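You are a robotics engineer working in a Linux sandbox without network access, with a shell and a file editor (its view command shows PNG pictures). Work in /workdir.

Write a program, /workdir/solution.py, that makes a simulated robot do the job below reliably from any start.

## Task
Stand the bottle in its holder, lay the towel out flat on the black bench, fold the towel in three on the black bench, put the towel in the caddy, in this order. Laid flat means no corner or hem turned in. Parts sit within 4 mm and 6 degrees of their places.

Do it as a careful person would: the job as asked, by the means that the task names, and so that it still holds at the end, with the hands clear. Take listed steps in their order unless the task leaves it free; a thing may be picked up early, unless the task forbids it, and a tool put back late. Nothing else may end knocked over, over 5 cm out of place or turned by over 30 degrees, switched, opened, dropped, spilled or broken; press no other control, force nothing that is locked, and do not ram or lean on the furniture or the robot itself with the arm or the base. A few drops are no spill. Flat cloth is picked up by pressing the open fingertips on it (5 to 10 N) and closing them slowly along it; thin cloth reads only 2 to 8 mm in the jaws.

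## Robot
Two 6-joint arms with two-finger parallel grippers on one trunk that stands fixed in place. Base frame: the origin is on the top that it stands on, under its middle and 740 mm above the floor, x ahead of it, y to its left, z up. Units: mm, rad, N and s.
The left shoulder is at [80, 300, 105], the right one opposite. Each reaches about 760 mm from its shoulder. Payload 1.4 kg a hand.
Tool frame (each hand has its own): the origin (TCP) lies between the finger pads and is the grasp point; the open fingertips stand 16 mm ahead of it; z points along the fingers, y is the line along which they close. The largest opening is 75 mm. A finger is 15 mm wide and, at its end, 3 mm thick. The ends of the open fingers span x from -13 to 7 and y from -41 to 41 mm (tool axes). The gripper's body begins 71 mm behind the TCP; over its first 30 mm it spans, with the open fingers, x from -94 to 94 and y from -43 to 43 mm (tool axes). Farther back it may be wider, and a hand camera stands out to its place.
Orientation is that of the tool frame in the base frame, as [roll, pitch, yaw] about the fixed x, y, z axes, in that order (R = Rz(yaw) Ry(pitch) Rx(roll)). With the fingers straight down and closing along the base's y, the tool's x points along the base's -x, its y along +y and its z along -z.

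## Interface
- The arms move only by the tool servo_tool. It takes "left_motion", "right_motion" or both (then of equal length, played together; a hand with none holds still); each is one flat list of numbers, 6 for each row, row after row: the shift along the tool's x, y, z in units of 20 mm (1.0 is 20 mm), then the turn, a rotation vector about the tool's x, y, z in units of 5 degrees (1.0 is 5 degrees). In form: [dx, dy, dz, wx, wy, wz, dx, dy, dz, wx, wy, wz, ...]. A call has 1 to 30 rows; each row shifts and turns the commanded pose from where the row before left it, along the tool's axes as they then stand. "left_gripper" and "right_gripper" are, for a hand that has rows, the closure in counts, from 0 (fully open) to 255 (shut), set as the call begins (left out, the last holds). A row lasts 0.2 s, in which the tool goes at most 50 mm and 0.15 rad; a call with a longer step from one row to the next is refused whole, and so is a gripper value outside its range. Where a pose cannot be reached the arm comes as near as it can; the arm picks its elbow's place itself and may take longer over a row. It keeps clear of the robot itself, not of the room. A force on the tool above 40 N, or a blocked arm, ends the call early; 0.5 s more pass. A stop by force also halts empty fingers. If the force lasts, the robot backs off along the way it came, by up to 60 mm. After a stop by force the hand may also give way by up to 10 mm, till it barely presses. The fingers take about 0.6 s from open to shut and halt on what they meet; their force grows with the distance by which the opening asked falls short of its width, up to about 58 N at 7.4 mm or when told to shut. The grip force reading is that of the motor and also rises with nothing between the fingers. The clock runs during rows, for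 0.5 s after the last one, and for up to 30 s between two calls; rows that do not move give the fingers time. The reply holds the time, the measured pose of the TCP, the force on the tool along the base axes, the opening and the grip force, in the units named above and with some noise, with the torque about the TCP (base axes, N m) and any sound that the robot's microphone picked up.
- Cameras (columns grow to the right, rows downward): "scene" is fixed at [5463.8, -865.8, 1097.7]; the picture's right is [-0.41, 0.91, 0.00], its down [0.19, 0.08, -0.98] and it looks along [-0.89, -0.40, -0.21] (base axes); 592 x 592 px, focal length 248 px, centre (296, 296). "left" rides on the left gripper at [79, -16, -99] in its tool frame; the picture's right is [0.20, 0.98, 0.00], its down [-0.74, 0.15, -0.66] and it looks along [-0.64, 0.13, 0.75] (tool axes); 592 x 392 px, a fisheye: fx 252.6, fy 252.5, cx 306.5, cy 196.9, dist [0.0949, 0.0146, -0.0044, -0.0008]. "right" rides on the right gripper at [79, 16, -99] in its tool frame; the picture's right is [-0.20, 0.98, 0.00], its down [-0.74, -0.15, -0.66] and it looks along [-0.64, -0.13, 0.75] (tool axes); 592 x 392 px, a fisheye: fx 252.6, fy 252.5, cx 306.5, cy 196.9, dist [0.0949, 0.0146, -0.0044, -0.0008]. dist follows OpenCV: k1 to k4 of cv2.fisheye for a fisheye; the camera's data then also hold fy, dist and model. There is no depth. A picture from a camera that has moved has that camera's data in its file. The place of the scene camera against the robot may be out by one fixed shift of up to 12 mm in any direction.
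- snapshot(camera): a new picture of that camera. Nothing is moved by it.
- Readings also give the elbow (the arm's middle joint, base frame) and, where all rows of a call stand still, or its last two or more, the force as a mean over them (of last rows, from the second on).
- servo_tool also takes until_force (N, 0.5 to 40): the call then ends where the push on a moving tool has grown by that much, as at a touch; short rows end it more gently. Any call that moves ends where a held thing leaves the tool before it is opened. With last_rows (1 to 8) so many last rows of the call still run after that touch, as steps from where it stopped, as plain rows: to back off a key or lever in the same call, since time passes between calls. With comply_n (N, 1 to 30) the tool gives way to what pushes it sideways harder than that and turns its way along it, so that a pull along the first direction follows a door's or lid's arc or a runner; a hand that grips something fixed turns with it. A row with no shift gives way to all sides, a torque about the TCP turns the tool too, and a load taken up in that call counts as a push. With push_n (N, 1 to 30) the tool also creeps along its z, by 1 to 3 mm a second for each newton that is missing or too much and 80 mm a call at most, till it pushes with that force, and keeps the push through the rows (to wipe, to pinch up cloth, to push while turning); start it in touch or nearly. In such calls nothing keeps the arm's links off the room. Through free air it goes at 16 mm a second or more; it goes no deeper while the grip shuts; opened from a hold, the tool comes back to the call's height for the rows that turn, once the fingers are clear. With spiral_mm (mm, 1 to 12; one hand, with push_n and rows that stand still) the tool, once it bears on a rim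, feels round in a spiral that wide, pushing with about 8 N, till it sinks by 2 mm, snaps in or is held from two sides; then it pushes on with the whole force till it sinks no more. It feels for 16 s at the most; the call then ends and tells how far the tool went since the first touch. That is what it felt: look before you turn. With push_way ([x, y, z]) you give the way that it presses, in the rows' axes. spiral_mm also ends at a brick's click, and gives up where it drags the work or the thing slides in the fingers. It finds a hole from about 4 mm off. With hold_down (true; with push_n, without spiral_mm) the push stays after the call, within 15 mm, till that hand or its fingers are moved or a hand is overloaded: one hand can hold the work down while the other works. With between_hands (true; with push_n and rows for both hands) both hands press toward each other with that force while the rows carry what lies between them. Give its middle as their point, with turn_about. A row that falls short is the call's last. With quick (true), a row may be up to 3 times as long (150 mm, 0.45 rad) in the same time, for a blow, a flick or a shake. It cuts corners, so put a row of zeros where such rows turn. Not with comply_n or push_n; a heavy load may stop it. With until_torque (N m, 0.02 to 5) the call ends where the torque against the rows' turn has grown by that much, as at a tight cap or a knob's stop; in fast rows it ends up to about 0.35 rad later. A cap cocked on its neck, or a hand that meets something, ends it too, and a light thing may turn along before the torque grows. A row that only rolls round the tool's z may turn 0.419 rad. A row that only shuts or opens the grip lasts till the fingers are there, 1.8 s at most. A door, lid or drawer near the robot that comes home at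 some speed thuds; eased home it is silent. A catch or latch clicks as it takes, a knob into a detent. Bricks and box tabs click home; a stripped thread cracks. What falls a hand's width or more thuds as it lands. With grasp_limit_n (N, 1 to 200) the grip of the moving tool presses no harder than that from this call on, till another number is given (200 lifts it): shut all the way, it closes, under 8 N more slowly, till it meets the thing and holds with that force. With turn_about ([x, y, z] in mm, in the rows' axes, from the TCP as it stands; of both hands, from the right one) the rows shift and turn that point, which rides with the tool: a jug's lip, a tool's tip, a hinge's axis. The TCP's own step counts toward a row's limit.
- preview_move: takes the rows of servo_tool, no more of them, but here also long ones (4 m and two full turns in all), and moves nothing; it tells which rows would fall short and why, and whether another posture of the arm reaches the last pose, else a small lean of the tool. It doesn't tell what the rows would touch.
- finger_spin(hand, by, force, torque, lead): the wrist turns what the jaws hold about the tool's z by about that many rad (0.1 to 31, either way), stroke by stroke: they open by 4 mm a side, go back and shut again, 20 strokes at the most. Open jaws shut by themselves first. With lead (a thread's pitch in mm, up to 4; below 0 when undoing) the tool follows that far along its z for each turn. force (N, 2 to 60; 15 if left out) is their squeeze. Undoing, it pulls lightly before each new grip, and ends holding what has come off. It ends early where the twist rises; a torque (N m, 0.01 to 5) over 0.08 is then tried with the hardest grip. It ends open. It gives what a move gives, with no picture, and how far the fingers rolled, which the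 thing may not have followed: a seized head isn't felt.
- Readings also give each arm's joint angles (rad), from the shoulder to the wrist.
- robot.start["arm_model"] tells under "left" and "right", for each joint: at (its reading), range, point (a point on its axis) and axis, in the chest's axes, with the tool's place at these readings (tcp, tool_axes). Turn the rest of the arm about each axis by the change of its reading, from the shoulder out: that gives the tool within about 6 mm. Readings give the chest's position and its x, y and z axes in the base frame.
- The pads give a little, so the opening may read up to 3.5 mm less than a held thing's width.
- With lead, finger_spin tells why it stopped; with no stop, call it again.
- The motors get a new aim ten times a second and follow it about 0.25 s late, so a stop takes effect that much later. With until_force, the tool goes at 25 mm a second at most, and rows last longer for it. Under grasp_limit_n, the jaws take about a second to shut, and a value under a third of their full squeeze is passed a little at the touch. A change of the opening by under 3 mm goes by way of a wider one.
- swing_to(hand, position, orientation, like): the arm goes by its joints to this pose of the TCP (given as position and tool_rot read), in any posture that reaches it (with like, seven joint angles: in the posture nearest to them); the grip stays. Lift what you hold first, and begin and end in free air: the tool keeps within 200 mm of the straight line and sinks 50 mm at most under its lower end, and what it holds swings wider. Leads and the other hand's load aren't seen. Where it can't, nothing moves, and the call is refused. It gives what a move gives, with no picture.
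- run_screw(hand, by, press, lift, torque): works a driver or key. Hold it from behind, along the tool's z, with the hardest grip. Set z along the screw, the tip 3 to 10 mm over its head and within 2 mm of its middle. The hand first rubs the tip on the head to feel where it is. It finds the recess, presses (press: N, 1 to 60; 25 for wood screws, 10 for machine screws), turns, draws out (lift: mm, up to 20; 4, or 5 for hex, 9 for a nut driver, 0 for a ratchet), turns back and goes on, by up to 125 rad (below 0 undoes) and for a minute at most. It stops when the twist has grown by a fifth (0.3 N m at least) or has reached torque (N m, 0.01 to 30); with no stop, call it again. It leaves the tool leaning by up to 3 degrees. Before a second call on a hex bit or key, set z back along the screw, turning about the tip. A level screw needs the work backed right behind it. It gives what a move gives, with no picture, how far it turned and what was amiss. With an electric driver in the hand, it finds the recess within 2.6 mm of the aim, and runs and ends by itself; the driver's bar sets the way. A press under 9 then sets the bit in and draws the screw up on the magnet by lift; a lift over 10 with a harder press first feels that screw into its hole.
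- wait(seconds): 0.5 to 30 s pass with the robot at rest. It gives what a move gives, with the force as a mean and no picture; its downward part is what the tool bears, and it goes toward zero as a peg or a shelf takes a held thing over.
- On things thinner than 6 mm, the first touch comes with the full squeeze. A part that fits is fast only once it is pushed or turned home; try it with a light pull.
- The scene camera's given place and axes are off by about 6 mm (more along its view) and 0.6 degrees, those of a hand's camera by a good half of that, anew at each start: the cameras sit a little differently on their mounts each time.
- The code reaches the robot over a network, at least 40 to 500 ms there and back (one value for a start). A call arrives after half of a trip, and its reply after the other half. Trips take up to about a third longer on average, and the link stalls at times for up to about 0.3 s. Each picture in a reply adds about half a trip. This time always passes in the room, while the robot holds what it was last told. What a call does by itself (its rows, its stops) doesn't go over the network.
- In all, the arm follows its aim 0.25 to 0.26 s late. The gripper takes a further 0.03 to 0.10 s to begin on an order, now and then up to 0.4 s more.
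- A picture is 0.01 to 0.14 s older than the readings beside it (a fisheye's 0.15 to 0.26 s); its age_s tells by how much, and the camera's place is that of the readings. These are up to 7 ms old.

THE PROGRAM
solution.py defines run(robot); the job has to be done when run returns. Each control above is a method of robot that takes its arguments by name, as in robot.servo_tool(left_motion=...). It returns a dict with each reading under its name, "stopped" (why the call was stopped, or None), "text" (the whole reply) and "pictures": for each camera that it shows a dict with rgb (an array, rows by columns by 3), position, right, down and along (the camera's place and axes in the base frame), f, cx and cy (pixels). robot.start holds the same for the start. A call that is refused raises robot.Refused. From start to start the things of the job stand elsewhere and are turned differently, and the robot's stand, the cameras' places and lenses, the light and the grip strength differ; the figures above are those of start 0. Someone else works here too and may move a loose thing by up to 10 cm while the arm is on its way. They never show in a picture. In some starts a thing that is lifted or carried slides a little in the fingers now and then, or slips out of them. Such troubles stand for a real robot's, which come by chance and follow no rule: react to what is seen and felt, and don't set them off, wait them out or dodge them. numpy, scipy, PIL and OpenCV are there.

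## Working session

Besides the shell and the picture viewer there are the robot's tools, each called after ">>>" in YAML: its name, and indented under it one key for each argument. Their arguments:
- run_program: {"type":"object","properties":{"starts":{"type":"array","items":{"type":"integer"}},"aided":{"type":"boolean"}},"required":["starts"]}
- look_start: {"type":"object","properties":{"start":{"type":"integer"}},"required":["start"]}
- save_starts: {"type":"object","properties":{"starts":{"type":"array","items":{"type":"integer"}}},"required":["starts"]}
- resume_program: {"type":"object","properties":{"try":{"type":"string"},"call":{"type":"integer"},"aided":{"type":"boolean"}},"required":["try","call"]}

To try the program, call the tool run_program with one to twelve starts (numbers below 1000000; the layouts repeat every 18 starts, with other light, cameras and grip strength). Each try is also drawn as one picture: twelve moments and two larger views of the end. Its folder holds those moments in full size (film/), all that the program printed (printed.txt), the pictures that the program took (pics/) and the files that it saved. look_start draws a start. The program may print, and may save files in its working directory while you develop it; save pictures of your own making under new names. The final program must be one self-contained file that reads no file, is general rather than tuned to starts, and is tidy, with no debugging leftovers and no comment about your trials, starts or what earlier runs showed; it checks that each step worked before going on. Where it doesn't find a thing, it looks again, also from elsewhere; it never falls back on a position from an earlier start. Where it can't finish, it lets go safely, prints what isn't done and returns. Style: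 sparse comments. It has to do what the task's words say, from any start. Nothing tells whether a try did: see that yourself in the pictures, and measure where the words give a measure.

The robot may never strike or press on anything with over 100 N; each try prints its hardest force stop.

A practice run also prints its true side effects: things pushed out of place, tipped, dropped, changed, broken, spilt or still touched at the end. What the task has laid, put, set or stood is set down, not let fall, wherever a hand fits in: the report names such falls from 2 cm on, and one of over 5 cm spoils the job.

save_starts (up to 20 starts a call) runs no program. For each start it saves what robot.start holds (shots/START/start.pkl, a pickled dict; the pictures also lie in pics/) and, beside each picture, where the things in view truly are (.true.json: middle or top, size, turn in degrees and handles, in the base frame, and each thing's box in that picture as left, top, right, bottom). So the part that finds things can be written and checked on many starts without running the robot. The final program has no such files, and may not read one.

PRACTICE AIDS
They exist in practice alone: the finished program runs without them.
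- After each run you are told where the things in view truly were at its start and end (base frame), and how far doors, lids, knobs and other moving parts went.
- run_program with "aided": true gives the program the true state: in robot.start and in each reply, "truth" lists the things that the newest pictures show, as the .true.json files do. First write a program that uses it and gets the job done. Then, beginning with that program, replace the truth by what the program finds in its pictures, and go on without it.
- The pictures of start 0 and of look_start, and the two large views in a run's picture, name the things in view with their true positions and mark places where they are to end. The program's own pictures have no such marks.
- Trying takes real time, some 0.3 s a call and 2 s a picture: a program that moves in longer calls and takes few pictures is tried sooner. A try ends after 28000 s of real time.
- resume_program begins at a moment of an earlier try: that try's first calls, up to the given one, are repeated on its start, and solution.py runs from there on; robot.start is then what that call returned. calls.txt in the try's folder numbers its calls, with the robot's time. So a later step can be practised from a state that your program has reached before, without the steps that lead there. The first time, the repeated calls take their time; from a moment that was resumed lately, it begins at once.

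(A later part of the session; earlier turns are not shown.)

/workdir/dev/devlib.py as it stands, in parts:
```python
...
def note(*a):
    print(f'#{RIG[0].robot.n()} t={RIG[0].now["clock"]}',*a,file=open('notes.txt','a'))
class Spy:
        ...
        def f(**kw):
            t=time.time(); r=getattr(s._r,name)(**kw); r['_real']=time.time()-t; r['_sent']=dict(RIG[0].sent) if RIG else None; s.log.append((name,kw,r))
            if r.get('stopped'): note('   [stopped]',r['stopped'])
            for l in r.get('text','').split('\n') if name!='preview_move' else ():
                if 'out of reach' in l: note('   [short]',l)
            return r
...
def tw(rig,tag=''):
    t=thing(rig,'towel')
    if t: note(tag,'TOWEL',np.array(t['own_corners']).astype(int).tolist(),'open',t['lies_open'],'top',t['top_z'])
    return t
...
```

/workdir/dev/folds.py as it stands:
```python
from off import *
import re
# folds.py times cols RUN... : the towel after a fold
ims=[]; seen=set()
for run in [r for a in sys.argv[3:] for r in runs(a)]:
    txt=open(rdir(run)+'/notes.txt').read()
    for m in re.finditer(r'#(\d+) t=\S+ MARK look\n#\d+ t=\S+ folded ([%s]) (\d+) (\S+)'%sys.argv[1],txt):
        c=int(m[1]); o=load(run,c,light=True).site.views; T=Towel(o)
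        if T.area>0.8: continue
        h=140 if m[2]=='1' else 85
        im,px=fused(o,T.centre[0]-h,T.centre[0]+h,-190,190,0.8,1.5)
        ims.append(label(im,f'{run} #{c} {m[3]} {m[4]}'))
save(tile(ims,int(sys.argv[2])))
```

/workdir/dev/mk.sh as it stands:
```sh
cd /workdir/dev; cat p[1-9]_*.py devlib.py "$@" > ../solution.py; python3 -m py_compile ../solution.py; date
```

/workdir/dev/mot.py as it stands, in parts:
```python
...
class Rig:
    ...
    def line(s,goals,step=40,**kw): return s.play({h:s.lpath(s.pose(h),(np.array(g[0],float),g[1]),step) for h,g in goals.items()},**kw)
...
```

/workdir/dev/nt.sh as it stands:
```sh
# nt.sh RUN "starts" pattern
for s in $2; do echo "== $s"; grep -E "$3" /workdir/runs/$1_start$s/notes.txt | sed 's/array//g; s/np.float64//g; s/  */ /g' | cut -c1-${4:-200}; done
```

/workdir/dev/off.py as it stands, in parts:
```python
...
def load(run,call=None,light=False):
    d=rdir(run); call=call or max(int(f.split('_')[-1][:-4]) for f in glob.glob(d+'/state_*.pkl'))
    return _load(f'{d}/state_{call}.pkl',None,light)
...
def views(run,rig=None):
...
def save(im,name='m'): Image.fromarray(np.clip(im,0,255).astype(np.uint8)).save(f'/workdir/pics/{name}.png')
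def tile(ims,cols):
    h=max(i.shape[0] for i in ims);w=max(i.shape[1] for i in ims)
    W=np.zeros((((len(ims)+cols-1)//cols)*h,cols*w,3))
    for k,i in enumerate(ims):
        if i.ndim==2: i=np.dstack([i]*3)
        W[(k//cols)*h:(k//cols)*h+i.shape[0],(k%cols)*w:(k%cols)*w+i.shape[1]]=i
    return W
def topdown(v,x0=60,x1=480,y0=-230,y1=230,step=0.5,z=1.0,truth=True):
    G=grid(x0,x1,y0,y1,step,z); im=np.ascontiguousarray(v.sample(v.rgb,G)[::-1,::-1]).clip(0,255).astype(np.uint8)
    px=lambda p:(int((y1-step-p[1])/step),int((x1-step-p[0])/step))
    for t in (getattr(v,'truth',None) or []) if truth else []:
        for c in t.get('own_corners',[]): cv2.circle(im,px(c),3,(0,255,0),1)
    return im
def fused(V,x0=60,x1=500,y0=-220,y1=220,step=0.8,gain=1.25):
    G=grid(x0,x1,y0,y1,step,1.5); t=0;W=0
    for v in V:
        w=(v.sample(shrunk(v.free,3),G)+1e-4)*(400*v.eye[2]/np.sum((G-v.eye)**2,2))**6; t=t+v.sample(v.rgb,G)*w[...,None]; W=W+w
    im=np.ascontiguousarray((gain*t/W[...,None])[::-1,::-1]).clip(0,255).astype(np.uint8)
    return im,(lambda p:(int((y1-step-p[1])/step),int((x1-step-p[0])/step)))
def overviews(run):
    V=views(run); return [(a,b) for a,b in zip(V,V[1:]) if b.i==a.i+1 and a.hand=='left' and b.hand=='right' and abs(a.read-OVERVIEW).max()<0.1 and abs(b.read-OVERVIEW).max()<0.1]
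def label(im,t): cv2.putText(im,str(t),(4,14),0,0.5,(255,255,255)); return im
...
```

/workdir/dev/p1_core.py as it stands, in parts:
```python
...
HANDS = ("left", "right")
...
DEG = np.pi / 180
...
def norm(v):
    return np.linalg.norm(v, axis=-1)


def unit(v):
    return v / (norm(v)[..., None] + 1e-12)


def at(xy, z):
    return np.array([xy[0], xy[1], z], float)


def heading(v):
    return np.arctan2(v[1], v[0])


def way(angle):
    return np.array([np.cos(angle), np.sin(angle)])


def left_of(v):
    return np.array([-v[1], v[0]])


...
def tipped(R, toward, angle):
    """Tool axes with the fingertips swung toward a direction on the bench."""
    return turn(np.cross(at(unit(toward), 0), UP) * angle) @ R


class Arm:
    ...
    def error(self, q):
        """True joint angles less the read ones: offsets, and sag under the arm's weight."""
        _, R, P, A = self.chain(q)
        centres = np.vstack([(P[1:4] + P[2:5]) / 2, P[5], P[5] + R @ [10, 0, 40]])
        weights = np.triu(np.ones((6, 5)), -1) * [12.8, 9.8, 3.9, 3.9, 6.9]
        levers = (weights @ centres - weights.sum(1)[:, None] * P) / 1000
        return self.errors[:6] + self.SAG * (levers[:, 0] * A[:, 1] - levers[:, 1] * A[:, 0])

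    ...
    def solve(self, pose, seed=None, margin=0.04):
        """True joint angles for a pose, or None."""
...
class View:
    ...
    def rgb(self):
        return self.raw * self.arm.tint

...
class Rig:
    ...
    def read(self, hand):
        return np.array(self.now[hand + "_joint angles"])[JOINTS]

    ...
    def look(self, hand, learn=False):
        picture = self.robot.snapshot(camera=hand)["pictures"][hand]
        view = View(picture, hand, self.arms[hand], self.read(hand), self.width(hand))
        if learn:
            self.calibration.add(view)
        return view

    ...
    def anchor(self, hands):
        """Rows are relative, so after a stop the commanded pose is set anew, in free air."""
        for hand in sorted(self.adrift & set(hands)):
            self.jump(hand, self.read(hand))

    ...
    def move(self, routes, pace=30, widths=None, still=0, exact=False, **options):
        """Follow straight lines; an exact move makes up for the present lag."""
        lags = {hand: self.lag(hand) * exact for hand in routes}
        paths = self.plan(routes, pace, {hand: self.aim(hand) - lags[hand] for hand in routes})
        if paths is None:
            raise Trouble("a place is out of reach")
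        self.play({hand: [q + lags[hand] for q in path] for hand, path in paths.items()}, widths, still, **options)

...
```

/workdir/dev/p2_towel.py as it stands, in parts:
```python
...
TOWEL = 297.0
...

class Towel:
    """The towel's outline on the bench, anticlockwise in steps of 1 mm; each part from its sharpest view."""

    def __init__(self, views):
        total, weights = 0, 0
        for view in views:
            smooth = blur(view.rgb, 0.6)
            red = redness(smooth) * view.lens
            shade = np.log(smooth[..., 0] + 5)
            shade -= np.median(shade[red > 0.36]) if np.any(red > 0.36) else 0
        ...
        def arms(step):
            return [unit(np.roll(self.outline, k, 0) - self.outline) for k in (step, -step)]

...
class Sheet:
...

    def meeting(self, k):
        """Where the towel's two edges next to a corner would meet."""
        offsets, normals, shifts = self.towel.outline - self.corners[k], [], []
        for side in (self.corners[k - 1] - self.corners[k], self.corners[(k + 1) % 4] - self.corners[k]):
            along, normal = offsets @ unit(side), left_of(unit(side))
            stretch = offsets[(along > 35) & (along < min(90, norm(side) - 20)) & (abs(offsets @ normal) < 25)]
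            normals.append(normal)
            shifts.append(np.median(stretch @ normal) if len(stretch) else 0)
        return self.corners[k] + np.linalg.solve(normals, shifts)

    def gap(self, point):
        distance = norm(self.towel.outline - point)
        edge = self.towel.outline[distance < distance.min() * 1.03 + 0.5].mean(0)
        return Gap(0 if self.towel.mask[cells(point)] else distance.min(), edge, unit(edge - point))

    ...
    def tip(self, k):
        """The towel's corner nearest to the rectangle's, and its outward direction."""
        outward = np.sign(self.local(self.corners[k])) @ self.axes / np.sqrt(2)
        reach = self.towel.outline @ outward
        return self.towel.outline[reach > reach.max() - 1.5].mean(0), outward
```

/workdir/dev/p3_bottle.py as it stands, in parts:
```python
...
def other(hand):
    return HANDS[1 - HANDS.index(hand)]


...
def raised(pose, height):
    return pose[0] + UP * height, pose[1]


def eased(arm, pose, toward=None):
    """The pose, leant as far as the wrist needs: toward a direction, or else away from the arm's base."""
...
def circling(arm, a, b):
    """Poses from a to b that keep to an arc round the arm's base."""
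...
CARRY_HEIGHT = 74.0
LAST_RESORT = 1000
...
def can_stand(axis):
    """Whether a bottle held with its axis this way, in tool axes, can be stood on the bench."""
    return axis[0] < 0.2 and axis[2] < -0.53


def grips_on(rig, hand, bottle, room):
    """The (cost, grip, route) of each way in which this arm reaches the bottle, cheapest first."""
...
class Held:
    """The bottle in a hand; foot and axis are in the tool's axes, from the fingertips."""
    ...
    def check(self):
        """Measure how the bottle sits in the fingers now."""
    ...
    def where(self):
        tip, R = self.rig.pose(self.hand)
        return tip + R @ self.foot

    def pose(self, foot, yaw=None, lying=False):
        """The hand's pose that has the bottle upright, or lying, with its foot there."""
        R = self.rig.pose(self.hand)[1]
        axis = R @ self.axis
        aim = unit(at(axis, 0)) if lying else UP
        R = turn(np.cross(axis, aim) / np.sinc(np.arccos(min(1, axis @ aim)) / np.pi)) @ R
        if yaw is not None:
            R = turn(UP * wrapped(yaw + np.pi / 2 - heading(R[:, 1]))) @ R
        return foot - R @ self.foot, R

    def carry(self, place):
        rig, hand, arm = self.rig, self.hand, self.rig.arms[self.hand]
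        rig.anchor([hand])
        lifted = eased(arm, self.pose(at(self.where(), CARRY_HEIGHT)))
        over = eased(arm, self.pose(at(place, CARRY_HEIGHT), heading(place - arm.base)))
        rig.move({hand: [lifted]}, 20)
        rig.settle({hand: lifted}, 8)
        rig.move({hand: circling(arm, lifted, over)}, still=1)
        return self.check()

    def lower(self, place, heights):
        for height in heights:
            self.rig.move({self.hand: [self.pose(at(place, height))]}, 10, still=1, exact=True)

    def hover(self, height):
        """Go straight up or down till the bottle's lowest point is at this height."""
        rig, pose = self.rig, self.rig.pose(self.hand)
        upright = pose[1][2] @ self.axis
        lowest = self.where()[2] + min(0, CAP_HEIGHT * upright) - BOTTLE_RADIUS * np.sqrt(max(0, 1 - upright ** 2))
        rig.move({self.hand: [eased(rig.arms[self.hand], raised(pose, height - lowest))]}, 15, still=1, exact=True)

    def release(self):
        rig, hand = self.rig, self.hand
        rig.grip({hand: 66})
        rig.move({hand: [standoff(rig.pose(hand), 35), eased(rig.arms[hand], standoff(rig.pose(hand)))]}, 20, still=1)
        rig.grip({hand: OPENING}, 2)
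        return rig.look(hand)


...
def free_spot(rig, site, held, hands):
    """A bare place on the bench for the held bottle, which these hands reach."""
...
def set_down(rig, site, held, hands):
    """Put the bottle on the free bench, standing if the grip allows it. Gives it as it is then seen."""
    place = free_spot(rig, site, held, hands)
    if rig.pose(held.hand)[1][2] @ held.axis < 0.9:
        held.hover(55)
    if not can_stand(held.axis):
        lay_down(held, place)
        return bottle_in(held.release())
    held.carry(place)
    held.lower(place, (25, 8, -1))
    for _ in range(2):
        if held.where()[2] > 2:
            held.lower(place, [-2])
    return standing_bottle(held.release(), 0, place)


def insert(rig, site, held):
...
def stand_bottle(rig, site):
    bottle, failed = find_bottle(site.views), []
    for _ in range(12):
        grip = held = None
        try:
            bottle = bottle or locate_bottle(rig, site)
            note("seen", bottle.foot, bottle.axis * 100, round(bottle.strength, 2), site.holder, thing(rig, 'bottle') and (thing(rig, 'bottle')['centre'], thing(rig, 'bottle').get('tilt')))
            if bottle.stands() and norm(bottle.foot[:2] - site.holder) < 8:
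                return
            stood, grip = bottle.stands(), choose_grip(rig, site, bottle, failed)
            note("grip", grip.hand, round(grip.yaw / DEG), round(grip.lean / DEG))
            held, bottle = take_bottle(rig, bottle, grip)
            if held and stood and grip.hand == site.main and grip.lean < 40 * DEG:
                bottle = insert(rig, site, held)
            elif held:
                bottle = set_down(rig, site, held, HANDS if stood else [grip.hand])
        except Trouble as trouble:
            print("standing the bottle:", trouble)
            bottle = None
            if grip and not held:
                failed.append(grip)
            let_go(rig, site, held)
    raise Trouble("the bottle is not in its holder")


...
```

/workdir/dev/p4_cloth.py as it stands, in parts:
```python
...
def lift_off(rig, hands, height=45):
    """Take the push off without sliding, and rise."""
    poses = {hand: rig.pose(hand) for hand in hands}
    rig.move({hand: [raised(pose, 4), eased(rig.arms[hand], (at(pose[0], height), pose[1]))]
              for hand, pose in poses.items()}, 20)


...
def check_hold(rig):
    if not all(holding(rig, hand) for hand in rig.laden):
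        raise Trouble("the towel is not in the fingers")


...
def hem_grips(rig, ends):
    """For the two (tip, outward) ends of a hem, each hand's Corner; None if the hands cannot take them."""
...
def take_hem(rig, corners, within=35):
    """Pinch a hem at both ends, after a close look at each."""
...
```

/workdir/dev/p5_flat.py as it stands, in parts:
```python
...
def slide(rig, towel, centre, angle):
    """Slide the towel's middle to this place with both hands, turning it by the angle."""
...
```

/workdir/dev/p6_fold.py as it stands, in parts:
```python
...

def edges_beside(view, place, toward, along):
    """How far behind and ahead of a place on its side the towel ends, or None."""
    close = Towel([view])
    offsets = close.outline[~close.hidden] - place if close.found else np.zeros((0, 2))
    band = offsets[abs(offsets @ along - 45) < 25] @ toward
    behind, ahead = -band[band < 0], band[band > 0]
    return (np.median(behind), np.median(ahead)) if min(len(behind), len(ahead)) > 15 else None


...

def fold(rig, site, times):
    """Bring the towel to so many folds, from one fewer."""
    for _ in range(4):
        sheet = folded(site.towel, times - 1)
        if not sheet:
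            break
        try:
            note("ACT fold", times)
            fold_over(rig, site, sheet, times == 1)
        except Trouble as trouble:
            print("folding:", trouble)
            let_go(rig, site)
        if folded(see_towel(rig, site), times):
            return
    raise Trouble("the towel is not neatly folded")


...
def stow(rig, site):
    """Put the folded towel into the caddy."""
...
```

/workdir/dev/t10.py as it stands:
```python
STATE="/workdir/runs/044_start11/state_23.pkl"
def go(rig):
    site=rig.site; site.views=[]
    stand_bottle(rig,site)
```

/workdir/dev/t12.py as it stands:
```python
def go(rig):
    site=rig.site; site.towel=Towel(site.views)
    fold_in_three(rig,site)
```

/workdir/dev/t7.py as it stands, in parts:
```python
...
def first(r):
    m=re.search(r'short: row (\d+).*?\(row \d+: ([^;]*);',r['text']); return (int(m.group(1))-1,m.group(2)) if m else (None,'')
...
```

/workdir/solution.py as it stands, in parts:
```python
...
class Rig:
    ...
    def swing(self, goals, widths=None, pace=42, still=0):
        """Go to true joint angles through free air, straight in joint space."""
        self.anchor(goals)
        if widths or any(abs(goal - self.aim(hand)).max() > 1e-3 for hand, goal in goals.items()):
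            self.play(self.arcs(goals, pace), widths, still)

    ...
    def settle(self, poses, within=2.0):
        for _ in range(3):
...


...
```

View /workdir/pics/m.png

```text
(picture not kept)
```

```bash
cd /workdir/dev; cat > q.py <<'E'
from off import *
run='064_start0'
rig=load(run); V=views(run); ims=[]
o=load('054_start0',144,light=True).site.views
ims.append(fused(o,100,480,-200,200,1.2,1.4)[0])
for v in V:
    if v.i in (11,12,13,14,19,20):
        ims.append(label(topdown(v,100,480,-200,200,1.2),f'{v.i} {v.hand}'))
ims.append(fused(overviews(run)[0],100,480,-200,200,1.2,1.4)[0])
print([(v.i,v.hand) for v in V])
for im in ims:
    for x in (200,300,400): cv2.line(im,(0,int((480-x)/1.2)),(400,int((480-x)/1.2)),(0,255,255),1)
save(tile(ims,4))
E
python3 q.py; grep "look TOWEL" ../runs/054_start0/notes.txt | sed -n 7,9p
```

```text
[(4, 'left'), (5, 'right'), (10, 'left'), (11, 'right'), (13, 'left'), (14, 'right'), (16, 'left'), (17, 'right'), (19, 'left'), (20, 'right'), (27, 'left'), (28, 'right'), (32, 'left'), (33, 'right'), (38, 'left'), (39, 'right'), (41, 'left'), (42, 'right'), (44, 'left'), (45, 'right'), (47, 'left'), (48, 'right'), (56, 'left'), (57, 'right')]
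#133 t=260.1 look TOWEL [[155, 151, 10], [436, 149, 11], [438, -135, 10], [166, -146, 17]] open 0.95 top 17.0
#144 t=282.5 look TOWEL [[154, 151, 10], [436, 149, 11], [438, -135, 10], [160, -146, 13]] open 0.96 top 14.0
#162 t=314.1 look TOWEL [[316, 150, 5], [432, 122, 11], [406, -160, 11], [327, -140, 13]] open 0.65 top 23.0
```

View /workdir/pics/m.png

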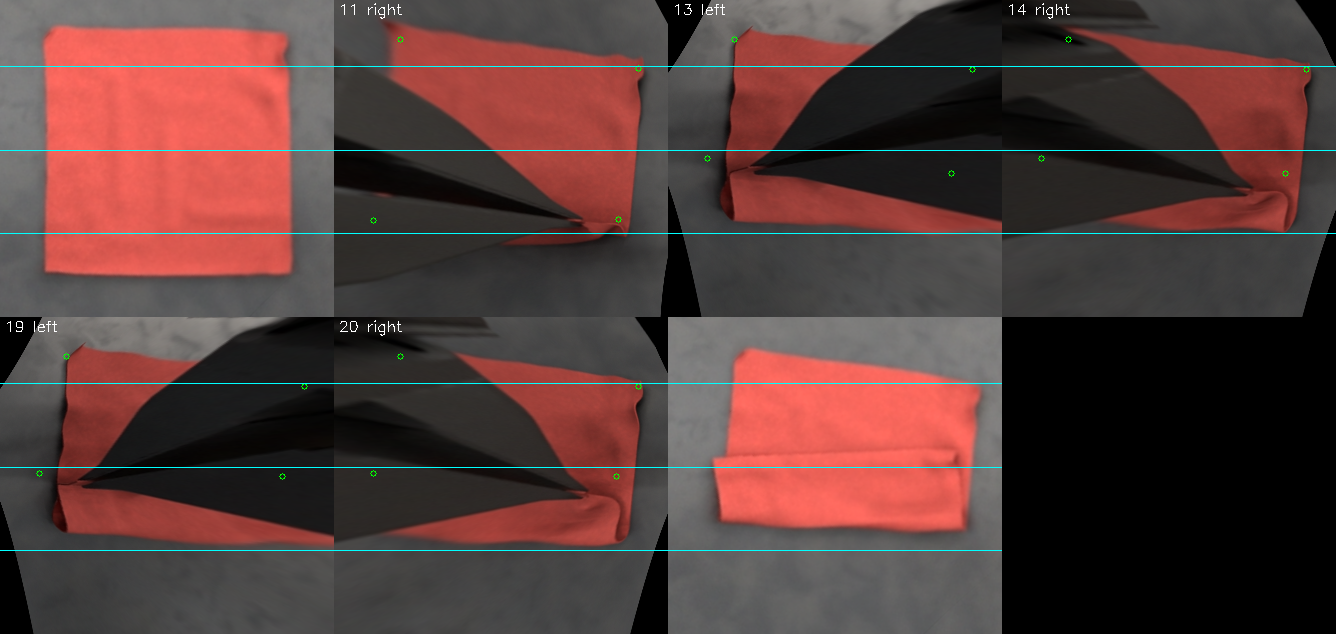

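```bash
cd /workdir/dev; python3 - <<'E'
s=open('p2_towel.py').read()
a=s.index('    def meeting(self, k):'); b=s.index('    def gap(self')
s=s[:a]+'''    def meeting(self, k):
        return meeting(self.towel.outline, self.corners[k], self.corners[[k - 1, (k + 1) % 4]] - self.corners[k])

'''+s[b:]
s=s.replace('''class Towel:
''','''def meeting(outline, corner, sides, within=25):
    """Where the outline's two edges would meet that run along these sides from about this corner."""
    offsets, normals, shifts = outline - corner, [], []
    for side in sides:
        along, normal = offsets @ unit(side), left_of(unit(side))
        stretch = offsets[(along > within + 10) & (along < min(within + 65, norm(side) - 20)) & (abs(offsets @ normal) < within)]
        normals.append(normal)
        shifts.append(np.median(stretch @ normal) if len(stretch) else 0)
    return corner + np.linalg.solve(normals, shifts)


class Towel:
''')
open('p2_towel.py','w').write(s)
s=open('p6_fold.py').read()
a=s.index('def edges_beside'); b=s.index('def fold(rig')
new='''def seen_outline(view):
    close = Towel([view])
    return close.outline[~close.hidden] if close.found else np.zeros((0, 2))


class Flap:
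    """A hem in both hands on its way over the towel, toward the two opposite corners."""

    def __init__(self, rig, corners, opposite, toward, tilt):
        self.rig, self.corners, self.opposite, self.toward, self.tilt = rig, corners, opposite, toward, tilt
        self.places = {hand: rig.pose(hand)[0][:2] for hand in HANDS}

    def inward(self, hand):
        return unit(self.opposite[other(hand)] - self.opposite[hand])

    def pose(self, hand, ahead, z, turned):
        corner = self.corners[hand]
        R = tipped(tipped(corner.axes, corner.along, 12 * DEG * turned), -self.toward, self.tilt * turned)
        return eased(self.rig.arms[hand], (at(self.places[hand] + self.toward * ahead, z), R))

    def go(self, *steps, pace=20):
        """Go through steps of (way ahead of the hands' places, height, share of the hands' tilt)."""
        self.rig.move({hand: [self.pose(hand, *step) for step in steps] for hand in HANDS}, pace, still=1)

    def aim(self, short):
        """Set the hands' places this far short of the opposite corners, which the pinch may have drawn along."""
        check_hold(self.rig)
        for hand in HANDS:
            outline, sides = seen_outline(self.rig.look(hand)), [-self.toward * 150, self.inward(hand) * TOWEL]
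            before = self.opposite[hand]
            self.opposite[hand] = meeting(outline, meeting(outline, self.opposite[hand], sides, 45), sides)
            note("moved", hand, self.opposite[hand] - before)
        across = left_of(self.inward("left"))
        self.toward = across * np.sign(across @ self.toward)
        self.places = {hand: self.opposite[hand] + 16 * self.inward(hand) - short * self.toward for hand in HANDS}

    def excess(self, hand, depth):
        """By how much the towel is still deeper than this, on one hand's side."""
        offsets = seen_outline(self.rig.look(hand)) - self.opposite[hand] + self.toward * depth / 2
        band = offsets[abs(offsets @ self.inward(hand) - 45) < 25] @ self.toward
        fold, edge = band[band < 0], band[band > 0]
        return np.median(edge) - np.median(fold) - depth if min(len(fold), len(edge)) > 15 else 0

    def draw_on(self, depth):
        """Draw the flap on till the fold, which rolls half as fast, leaves the towel this deep."""
        for most in (24, 12):
            more = {hand: np.clip(1.6 * self.excess(hand, depth), -100, most) for hand in HANDS}
            note("more", more); more = {hand: max(0, m) for hand, m in more.items()}
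            if max(more.values()) < 5:
                break
            self.places = {hand: place + self.toward * more[hand] for hand, place in self.places.items()}
            self.go((0, 24, 1))


def fold_over(rig, site, sheet, away):
    """Roll the near hem two thirds across the towel, or the far hem back onto the fold."""
    ends, opposite = ((0, 1), (3, 2))[::1 if away else -1]
    short, tilt, height = (150, 36, 14) if away else (42, 42, 20)
    corners = hem_grips(rig, [sheet.tip(k) for k in ends])
    if not corners:
        return slide(rig, sheet.towel, site.home + sheet.axes[0] * (TOWEL / 2 - sheet.half[0]), -sheet.yaw)
    take_hem(rig, corners, 30)
    flap = Flap(rig, corners, dict(zip(HANDS, map(sheet.meeting, opposite))), sheet.axes[0] * (1 if away else -1), tilt * DEG)
    flap.go((-8, 22, 0), (-4, 42, 0), (42, 45, 0.2))
    flap.aim(short)
    flap.go((-35, 42, 0.65), (0, height + 14, 1))
    if away:
        flap.draw_on(205)
    flap.go((6, height, 1))
    tw(rig, 'over')
    release(rig, 16)
    flap.go((26, height + 3, 1), pace=12)
    lift_off(rig, HANDS, 90)


'''
open('p6_fold.py','w').write(s[:a]+new+s[b:])
E
sh mk.sh t12.py
```

```text
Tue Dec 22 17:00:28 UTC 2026
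```

>>> resume_program:
  try: "054_start0"
  call: 144
  aided: true

```text
start 0: the program ran to its end; ended at 359 s after 44 calls; force stops 0; side effects: none; picture: runs/065_start0/film.png
truly, at the start (base frame, mm): towel middle [386.0, -12.0, 12.0], its own corners [[404.0, -58.0, 2.0], [459.0, -6.0, 1.0], [274.0, 15.0, 1.0], [295.0, -132.0, 1.0]], 36% lying open; black bench top [175.0, 300.0, 0.0], turned 90.0 degrees; caddy top [315.0, 600.0, 4.0], turned 90.0 degrees; caddy middle [315.0, 630.0, 21.0], turned 90.0 degrees
truly, at the end (base frame, mm): towel middle [295.0, -8.0, 5.0], its own corners [[354.0, 131.0, 5.0], [273.0, 130.0, 19.0], [238.0, -146.0, 17.0], [319.0, -157.0, 5.0]], 32% lying open; black bench top [175.0, 300.0, 0.0], turned 90.0 degrees; caddy top [315.0, 600.0, 4.0], turned 90.0 degrees
```

>>> resume_program:
  try: "054_start2"
  call: 131
  aided: true

```text
start 2: the program ran to its end; ended at 326 s after 45 calls; force stops 0; side effects: none; picture: runs/066_start2/film.png
truly, at the start (base frame, mm): lens cleaner bottle middle [423.0, 70.0, 53.0], turned 75.0 degrees; towel middle [119.0, -116.0, 14.0], its own corners [[84.0, -51.0, 1.0], [49.0, -119.0, 1.0], [236.0, -140.0, 1.0], [206.0, -3.0, 1.0]], 35% lying open; black bench top [275.0, -300.0, 0.0], turned -90.0 degrees; caddy top [135.0, -600.0, 4.0], turned -90.0 degrees; caddy middle [135.0, -630.0, 21.0], turned -90.0 degrees
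truly, at the end (base frame, mm): towel middle [306.0, 6.0, 5.0], its own corners [[272.0, 154.0, 15.0], [273.0, -136.0, 23.0], [335.0, -139.0, 16.0], [350.0, 148.0, 13.0]], 33% lying open; black bench top [275.0, -300.0, 0.0], turned -90.0 degrees; caddy top [135.0, -600.0, 4.0], turned -90.0 degrees
```

```bash
cd /workdir/dev; for r in 065_start0 066_start2; do grep -v "MARK\|corner\|real time" ../runs/$r/notes.txt | sed 's/array//g; s/np.float64//g' | cut -c1-170; cat ../runs/$r/printed.txt; done; python3 folds.py 12 2 065 066
```

```text
from 054_start0 144 look
#144 t=282.7 folded 0 289 6.7
#144 t=282.7 ACT fold 1
#152 t=302.4 pinched [1.8, 1.7]
#154 t=304.6 moved left [-11.3 -11.8]
#155 t=304.6 moved right [-23.6 -14.7]
#158 t=307.2 more {'left': (19.168059042824826), 'right': (1.9763538114895711)}
#161 t=308.8 more {'left': (1.1825718803270775), 'right': (-4.402919518439012)}
#162 t=310.4 over TOWEL [[317, 138, 24], [424, 130, 11], [407, -155, 11], [285, -149, 23]] open 0.65 top 28.0
#168 t=321.3 look TOWEL [[335, 135, 3], [425, 130, 11], [407, -155, 11], [308, -152, 10]] open 0.65 top 16.0
#168 t=321.3 folded 1 190 4.3
#168 t=321.3 folded 1 190 4.3
#168 t=321.3 ACT fold 2
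#176 t=335.9 pinched [2.3, 1.7]
#178 t=338.2 moved left [19.   2.9]
#179 t=338.2 moved right [7.2 0.2]
#181 t=341.8 over TOWEL [[350, 131, 13], [288, 132, 30], [258, -146, 31], [321, -154, 7]] open 0.32 top 34.0
#188 t=358.4 look TOWEL [[354, 131, 5], [273, 130, 19], [238, -146, 17], [319, -157, 5]] open 0.32 top 26.0
#188 t=358.4 folded 2 91 1.5
from 054_start2 131 look
#131 t=250.9 folded 0 288 4.8
#131 t=250.9 ACT fold 1
#139 t=268.9 pinched [2.0, 2.1]
#141 t=271.1 moved left [-12.4   2.7]
#142 t=271.1 moved right [-12.1   3.2]
#145 t=273.7 more {'left': (20.809204956656778), 'right': (16.60622321425917)}
#148 t=275.4 more {'left': (6.364554746376644), 'right': (-13.48932101777882)}
#150 t=277.9 over TOWEL [[430, 154, 1], [428, -134, 9], [305, -140, 9], [324, 139, 25]] open 0.64 top 28.0
#156 t=289.1 look TOWEL [[431, 154, 1], [428, -134, 9], [330, -139, 18], [337, 146, 7]] open 0.64 top 18.0
#156 t=289.1 folded 1 190 2.7
#156 t=289.1 folded 1 190 2.7
#156 t=289.1 ACT fold 2
#164 t=303.3 pinched [2.1, 1.7]
#166 t=305.7 moved left [14.5  3.4]
#167 t=305.7 moved right [9.1 4.5]
#169 t=309.3 over TOWEL [[290, 153, 21], [287, -140, 19], [332, -140, 15], [344, 148, 15]] open 0.33 top 34.0
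#176 t=325.9 look TOWEL [[272, 154, 15], [273, -136, 23], [335, -139, 16], [350, 148, 13]] open 0.33 top 23.0
#176 t=325.9 folded 2 96 3.2
```

View /workdir/pics/m.png

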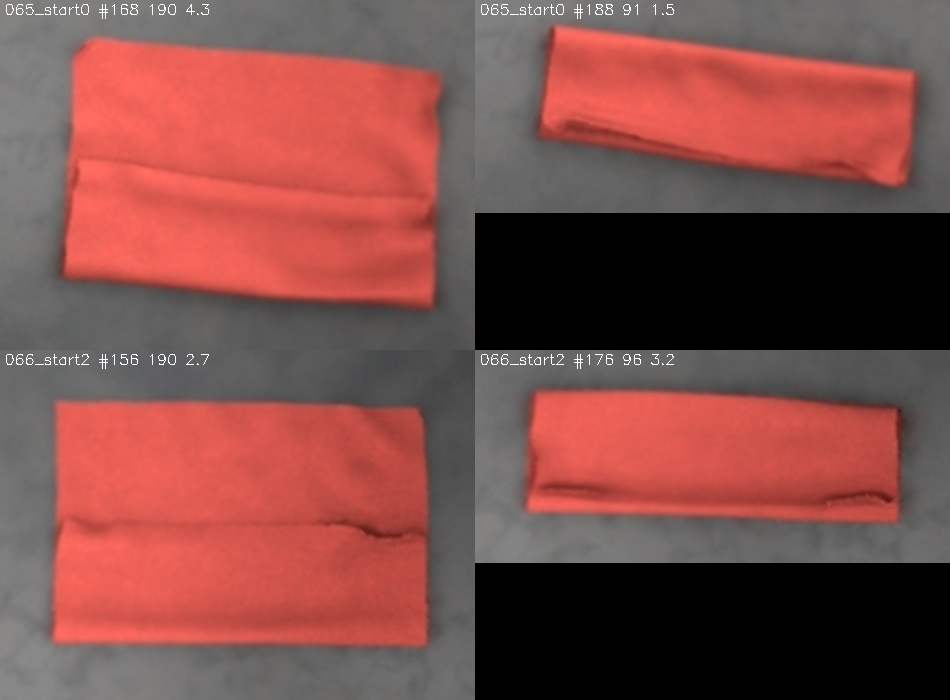

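```bash
cd /workdir/dev; cat ../runs/059_start11/notes.txt | sed 's/array//g' | cut -c1-200; cat ../runs/059_start11/printed.txt; cat > q.py <<'E'
from off import *
rig=load('059_start11',light=True); site=rig.site
arm=rig.arms['right']
for foot,yaw in (((320,-150),132),((300,-50),200),((250,-100),-40),((380,0),20),((330,-100),90)):
  b=type('B',(),dict(foot=np.array([*foot,21.]),axis=at(way(yaw*DEG),0),stands=lambda s:False))()
  opts=grips_on(rig,'right',b,5)
  print(foot,yaw,[(round(c),round(g.yaw/DEG),round(g.lean/DEG)) for c,g,r in opts[:4]])
  c,g,route=opts[0]
  if c>=LAST_RESORT: continue
  q=arm.solve(route[-1]); rig.now=dict(rig.now); rig.now['right_joint angles']=np.insert(q-arm.error(q),2,0)
  held=Held(rig,'right',b.foot,b.axis)
  site.views=[]; place=free_spot(rig,site,held,['right'])
  print(' place',place,norm(place-arm.base),'axis',held.axis*100)
  for z in (-1,25,74,110):
      p=held.pose(at(place,z),heading(place-arm.base)); print('  z',z,arm.solve(p) is not None, arm.solve(p,margin=.08) is not None,p[0])
  q0=arm.solve(eased(arm,raised(route[-1],70))); q1=arm.solve(eased(arm,held.pose(at(place,74),heading(place-arm.base))))
  low=[]
  for t in np.linspace(0,1,8):
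      tip,R=arm.pose(q0+(q1-q0)*t); f=tip+R@held.foot; a=R@held.axis; low.append(min(f[2],f[2]+99*a[2])-21*np.sqrt(max(0,1-a[2]**2)))
  print('  low',np.array(low),q0,q1)
E
python3 q.py
```

```text
#1007 t=443.6 seen [  25.4 -114.2   19. ] [-24.1  70.3  66.8] 0.58 [281.5 713.6] ([22.0, -75.0, 49.0], 50)
#1010 t=448.0 grip right 109 45
#1013 t=452.0    [short] right hand out of reach, approached as far as the arm can: row 2 (row 2: the arm would meet the robot's body; short by 6.0 mm and 0.0 rad)
#1015 t=455.2    [short] right hand out of reach, approached as far as the arm can: row 1 (row 1: the arm would meet the robot's body; short by 19.0 mm and 0.0 rad)
#1023 t=472.9 seen [  25.7 -115.    19.2] [-24.   71.   66.2] 0.58 [281.5 713.6] ([22.0, -75.0, 49.0], 50)
#1026 t=477.3 grip right 109 35
#1042 t=500.9 seen [ 305.9 -149.8   23.9] [-67.4  73.8  -0.2] 0.74 [281.5 713.6] ([279.0, -111.0, 21.0], 90)
#1043 t=500.9 grip right 132 -35
#1058 t=528.1 seen [ 305.5 -147.5   22.7] [-66.2  74.9   0. ] 0.53 [281.5 713.6] ([280.0, -110.0, 21.0], 90)
#1060 t=531.8 grip right 131 -35
#1075 t=561.6 seen [ 306.5 -144.6   22.7] [-66.2  75.    0. ] 0.52 [281.5 713.6] ([281.0, -108.0, 21.0], 90)
#1077 t=565.4 grip right 131 -35
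#1092 t=595.1 seen [ 305.  -145.4   22.4] [-66.3  74.8   0.3] 0.52 [281.5 713.6] ([280.0, -108.0, 21.0], 90)
#1094 t=599.1 grip right 132 -35
#1109 t=628.8 seen [ 306.5 -141.9   22.4] [-66.4  74.8   0.2] 0.53 [281.5 713.6] ([282.0, -104.0, 21.0], 90)
#1111 t=632.8 grip right 132 -35
#1124 t=659.4 Traceback (most recent call last):
  File "solution.py", line 2035, in run
    try: go(rig)
         ~~^^^^^
  File "solution.py", line 2044, in go
    stand_bottle(rig,site)
    ~~~~~~~~~~~~^^^^^^^^^^
  File "solution.py", line 1310, in stand_bottle
    raise Trouble("the bottle is not in its holder")
<run_path>.Trouble: the bottle is not in its holder

#1124 t=659.4 MARK end
#1124 t=659.4 real time in calls 375
standing the bottle: a move was stopped (out of reach)
standing the bottle: a place is out of reach
letting go: a place is out of reach
standing the bottle: a place is out of reach
letting go: a place is out of reach
standing the bottle: a place is out of reach
letting go: a place is out of reach
standing the bottle: a place is out of reach
letting go: a place is out of reach
standing the bottle: a place is out of reach
letting go: a place is out of reach
TROUBLE the bottle is not in its holder
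(320, -150) 132 [(70, 132, -35), (1010, 132, -5), (1010, 132, 5), (1010, 312, -5)]
 place [ 360. -100.] 360.5828892224366 axis [-81.9  -0.  -57.4]
  z -1 True True [367.6 -94.8  44.8]
  z 25 True True [367.6 -94.8  70.8]
  z 74 True True [367.6 -94.8 119.8]
  z 110 True True [367.6 -94.8 155.8]
  low [70.  51.5 35.2 24.3 21.4 28.5 46.1 73.9] [ 1.1  0.3  1.8  1.3  2.1 -1.1] [ 0.6 -0.3  2.3  0.2  1.6  0. ]
(300, -50) 200 [(1010, 20, -5), (1010, 20, 5), (1030, 20, 15), (1050, 20, 25)]
(250, -100) -40 [(1010, -40, -5), (1010, -40, 5), (1010, 140, -5), (1010, 140, 5)]
(380, 0) 20 [(1030, 20, 15), (1050, 20, 25), (1070, 20, 35)]
(330, -100) 90 [(1010, 90, -5), (1010, 90, 5), (1030, 90, 15), (1050, 90, 25)]
```

```bash
cd /workdir/dev; python3 - <<'E'
s=open('p3_bottle.py').read()
s=s.replace('''        lifted = eased(arm, self.pose(at(self.where(), CARRY_HEIGHT)))
        over = eased(arm, self.pose(at(place, CARRY_HEIGHT), heading(place - arm.base)))
        rig.move({hand: [lifted]}, 20)
        rig.settle({hand: lifted}, 8)
        rig.move({hand: circling(arm, lifted, over)}, still=1)
        return self.check()
''','''        over = eased(arm, self.pose(at(place, CARRY_HEIGHT), heading(place - arm.base)))
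        if self.uprightness() > 0.9:
            lifted = eased(arm, self.pose(at(self.where(), CARRY_HEIGHT)))
            rig.move({hand: [lifted]}, 20)
            rig.settle({hand: lifted}, 8)
            rig.move({hand: circling(arm, lifted, over)}, still=1)
        else:
            self.hover(90)
            rig.swing({hand: arm.solve(over)}, pace=25, still=1)
        return self.check()
''')
s=s.replace('''    def pose(self, foot, yaw=None, lying=False):''','''    def uprightness(self):
        return self.rig.pose(self.hand)[1][2] @ self.axis

    def pose(self, foot, yaw=None, lying=False):''')
s=s.replace('''        rig, pose = self.rig, self.rig.pose(self.hand)
        upright = pose[1][2] @ self.axis
''','''        rig, pose, upright = self.rig, self.rig.pose(self.hand), self.uprightness()
''')
s=s.replace('''    if rig.pose(held.hand)[1][2] @ held.axis < 0.9:
        held.hover(55)
    if not can_stand(held.axis):
''','''    if not can_stand(held.axis):
        held.hover(55)
''')
open('p3_bottle.py','w').write(s)
E
sh mk.sh t10.py; sed -i 's/    for _ in range(12):$/    for _ in range(7):/' ../solution.py
```

```text
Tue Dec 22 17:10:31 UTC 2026
```

>>> resume_program:
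  try: "044_start11"
  call: 196
  aided: true

```text
start 11: the program ran to its end; ended at 574 s after 92 calls; force stops 0; side effects: none; picture: runs/067_start11/film.png
truly, at the start (base frame, mm): towel middle [300.0, 84.0, 14.0], its own corners [[340.0, 62.0, 1.0], [380.0, 117.0, 1.0], [195.0, 112.0, 1.0], [205.0, -46.0, 1.0]], 36% lying open; black bench top [125.0, 300.0, 0.0], turned 90.0 degrees; caddy top [265.0, 600.0, 4.0], turned 90.0 degrees; caddy middle [265.0, 630.0, 21.0], turned 90.0 degrees
truly, at the end (base frame, mm): lens cleaner bottle middle [305.0, 707.0, 57.0], turned -77.0 degrees; towel middle [300.0, 84.0, 14.0], its own corners [[340.0, 62.0, 1.0], [380.0, 117.0, 1.0], [195.0, 112.0, 1.0], [205.0, -46.0, 1.0]], 36% lying open; black bench top [125.0, 300.0, 0.0], turned 90.0 degrees; caddy top [265.0, 600.0, 4.0], turned 90.0 degrees; caddy middle [265.0, 630.0, 21.0], turned 90.0 degrees
standing the bottle: a move was stopped (out of reach)
standing the bottle: the bottle is not seen in the fingers
letting go: the bottle is not seen in the fingers
```

```bash
cd /workdir/dev; R=$(ls -t ../runs | head -1); cat ../runs/$R/notes.txt | sed 's/array//g' | cut -c1-200; cat ../runs/$R/printed.txt
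```

```text
#1007 t=443.4 seen [  26.3 -114.4   18.9] [-24.1  70.9  66.3] 0.58 [281.5 713.6] ([22.0, -75.0, 49.0], 50)
#1010 t=447.9 grip right 109 45
#1013 t=451.9    [short] right hand out of reach, approached as far as the arm can: row 2 (row 2: the arm would meet the robot's body; short by 5.0 mm and 0.0 rad)
#1015 t=455.0    [short] right hand out of reach, approached as far as the arm can: row 1 (row 1: the arm would meet the robot's body; short by 20.0 mm and 0.0 rad)
#1023 t=472.7 seen [  26.9 -114.7   19.2] [-24.1  70.8  66.4] 0.58 [281.5 713.6] ([22.0, -75.0, 49.0], 50)
#1026 t=477.2 grip right 109 35
#1042 t=500.9 seen [ 306.  -149.4   23.5] [-67.6  73.7  -0.3] 0.75 [281.5 713.6] ([279.0, -112.0, 21.0], 90)
#1043 t=500.9 grip right 133 -35
#1062 t=532.0 seen [ 365.3 -133.4    0.4] [  0.   0. 100.] 0.26 [281.5 713.6] ([375.0, -137.0, 53.0], 0)
#1064 t=536.0 grip left -55 30
#1091 t=573.7 seen [283.6 708.2   3.3] [  0.   0. 100.] 0.59 [282.4 710.1] ([305.0, 707.0, 57.0], 0)
#1091 t=573.7 MARK end
#1091 t=573.7 real time in calls 216
standing the bottle: a move was stopped (out of reach)
standing the bottle: the bottle is not seen in the fingers
letting go: the bottle is not seen in the fingers
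```

```bash
cd /workdir/dev; cat > q.py <<'E'
from off import *
V=views('067_start11'); print([(v.i,v.hand,round(v.width)) for v in V])
save(tile([label(np.ascontiguousarray(v.rgb.clip(0,255).astype(np.uint8)),v.i) for v in V if 43<v.i<=62],3))
E
python3 q.py
```

```text
[(3, 'left', 0), (7, 'right', 0), (12, 'right', 75), (20, 'left', 0), (23, 'right', 0), (28, 'right', 75), (30, 'right', 75), (42, 'right', 75), (45, 'right', 75), (47, 'right', 75), (53, 'right', 41), (56, 'right', 41), (62, 'left', 0), (66, 'left', 75), (68, 'left', 75), (74, 'left', 41), (78, 'left', 40), (87, 'left', 40), (91, 'left', 75)]
```

View /workdir/pics/m.png

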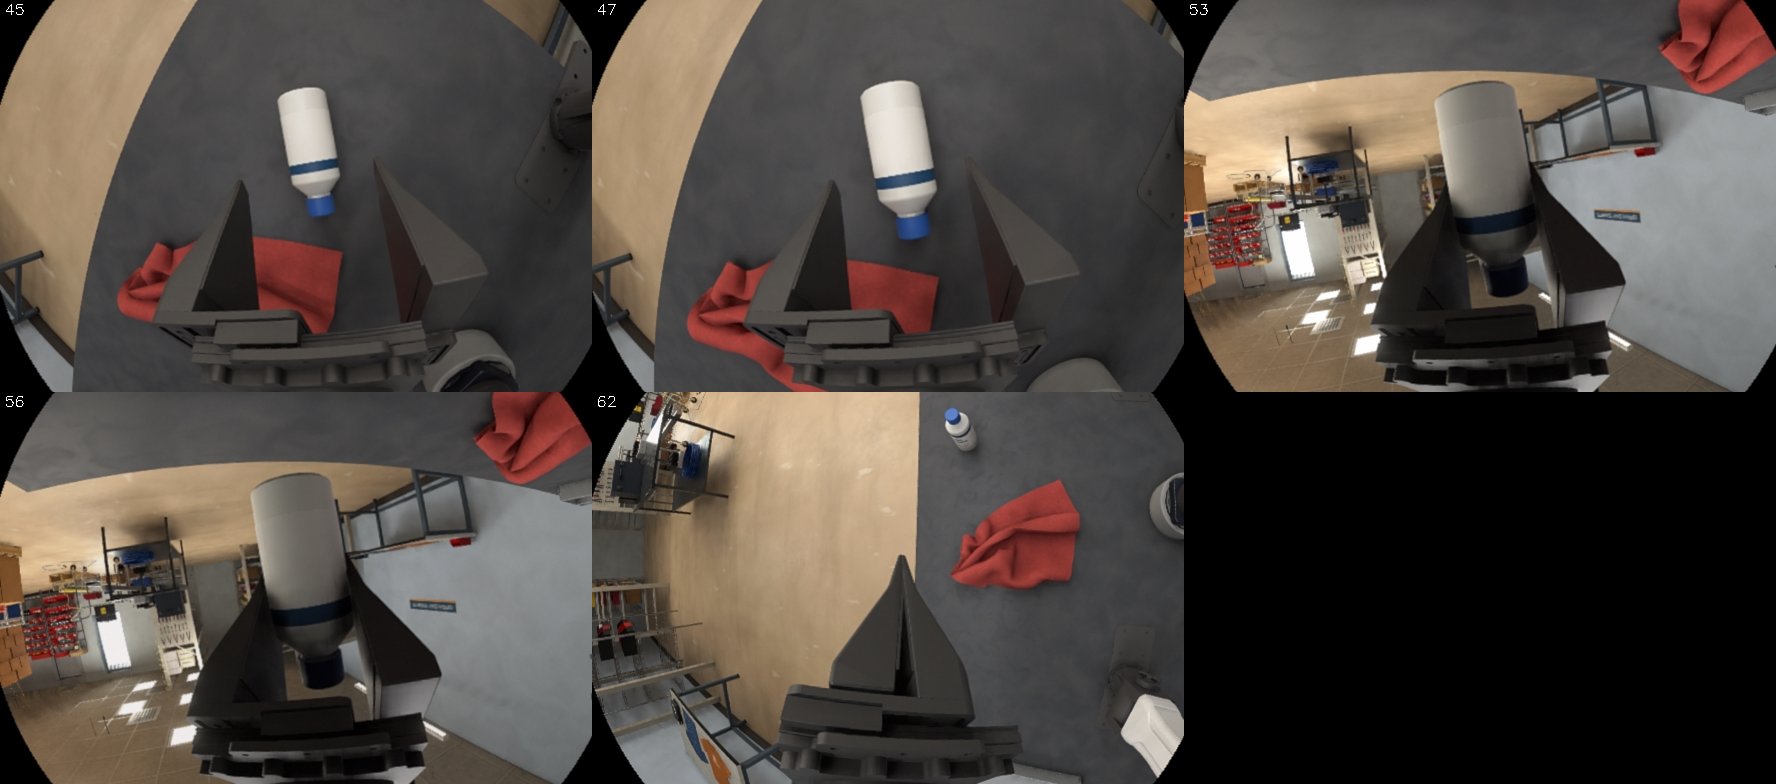

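```bash
cd /workdir/dev; python3 - <<'E'
s=open('p3_bottle.py').read()
a=s.index('    def carry(self, place):'); b=s.index('    def lower(self, place')
s=s[:a]+'''    def over(self, place):
        arm = self.rig.arms[self.hand]
        return eased(arm, self.pose(at(place, CARRY_HEIGHT), heading(place - arm.base)))

    def carry(self, place):
        rig, hand, arm = self.rig, self.hand, self.rig.arms[self.hand]
        rig.anchor([hand])
        lifted, over = eased(arm, self.pose(at(self.where(), CARRY_HEIGHT))), self.over(place)
        rig.move({hand: [lifted]}, 20)
        rig.settle({hand: lifted}, 8)
        rig.move({hand: circling(arm, lifted, over)}, still=1)
        return self.check()

    def turn_up(self, place):
        self.hover(90)
        self.rig.swing({self.hand: self.rig.arms[self.hand].solve(self.over(place))}, pace=25, still=1)

'''+s[b:]
s=s.replace('''    held.carry(place)
    held.lower(place, (25, 8, -1))
''','''    if held.uprightness() < 0.9:
        held.turn_up(place)
    else:
        held.carry(place)
    held.lower(place, (25, 8, -1))
''')
open('p3_bottle.py','w').write(s)
E
grep -n "MARK caddy\|MARK bay" ../runs/054_start{12,5}/notes.txt; grep -A14 "MARK caddy" ../runs/054_start12/notes.txt | sed 's/array//g; s/np.float64//g' | cut -c1-170
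cat > t13.py <<'E'
_lay_in=lay_in
def lay_in(rig,site,caddy,pose,skew,length,first=[1]):
    _lay_in(rig,site,caddy,pose,skew+(42 if first and first.pop() else 0),length) if 0 else None
    if first:
        first.pop(); caddy.bay=caddy.bay+caddy.axes[1]*SHIFT
    _lay_in(rig,site,caddy,pose,skew,length)
SHIFT=-50
def go(rig):
    site=rig.site; site.towel=Towel(site.views); stow(rig,site)
E
sed -i '3d' t13.py; sh mk.sh t13.py
```

```text
../runs/054_start12/notes.txt:59:#188 t=346.7 MARK caddy
../runs/054_start12/notes.txt:74:#207 t=404.1 MARK bay
../runs/054_start5/notes.txt:52:#141 t=292.7 MARK caddy
../runs/054_start5/notes.txt:67:#162 t=352.1 MARK bay
#188 t=346.7 MARK caddy
#188 t=346.7 folded 2 92 1.8
#188 t=346.7 ACT stow
#190 t=350.9 end -11.627881639039265 ((-47.56681512786703), (50.259532268233585))
#193 t=357.5 pinched [3.9]
#194 t=362.1 lifted TOWEL [[263, -7, 79], [271, 36, 348], [320, 24, 336], [341, -4, 71]] open 0.07 top 351.0
#196 t=367.8 tail -48.0 46.0 64.0 [305.5  26.2 341.5]
#199 t=381.3 hang TOWEL [[428, 553, 85], [375, 572, 350], [386, 617, 338], [420, 634, 74]] open 0.08 top 353.0
#200 t=381.3 holder [292.1 718.    3.9] [293.7 721. ]
#201 t=383.2 aim [384.  613.  309.5] [382.6 614.7 313.9]
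#201 t=383.2 aim TOWEL [[429, 555, 56], [374, 574, 324], [382, 619, 310], [414, 636, 44]] open 0.08 top 325.0
#202 t=389.0 end [129.1 606.5  16. ] [133.1 607.2  17. ]
#202 t=389.0 in TOWEL [[402, 548, 28], [139, 570, 36], [134, 619, 20], [407, 631, 20]] open 0.33 top 36.0
#207 t=404.1 caddy [254.7 607.8] 1.0 0.096
#207 t=404.1 look TOWEL [[403, 548, 28], [128, 566, 21], [120, 627, 21], [407, 632, 19]] open 0.34 top 30.0
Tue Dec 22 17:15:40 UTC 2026
```

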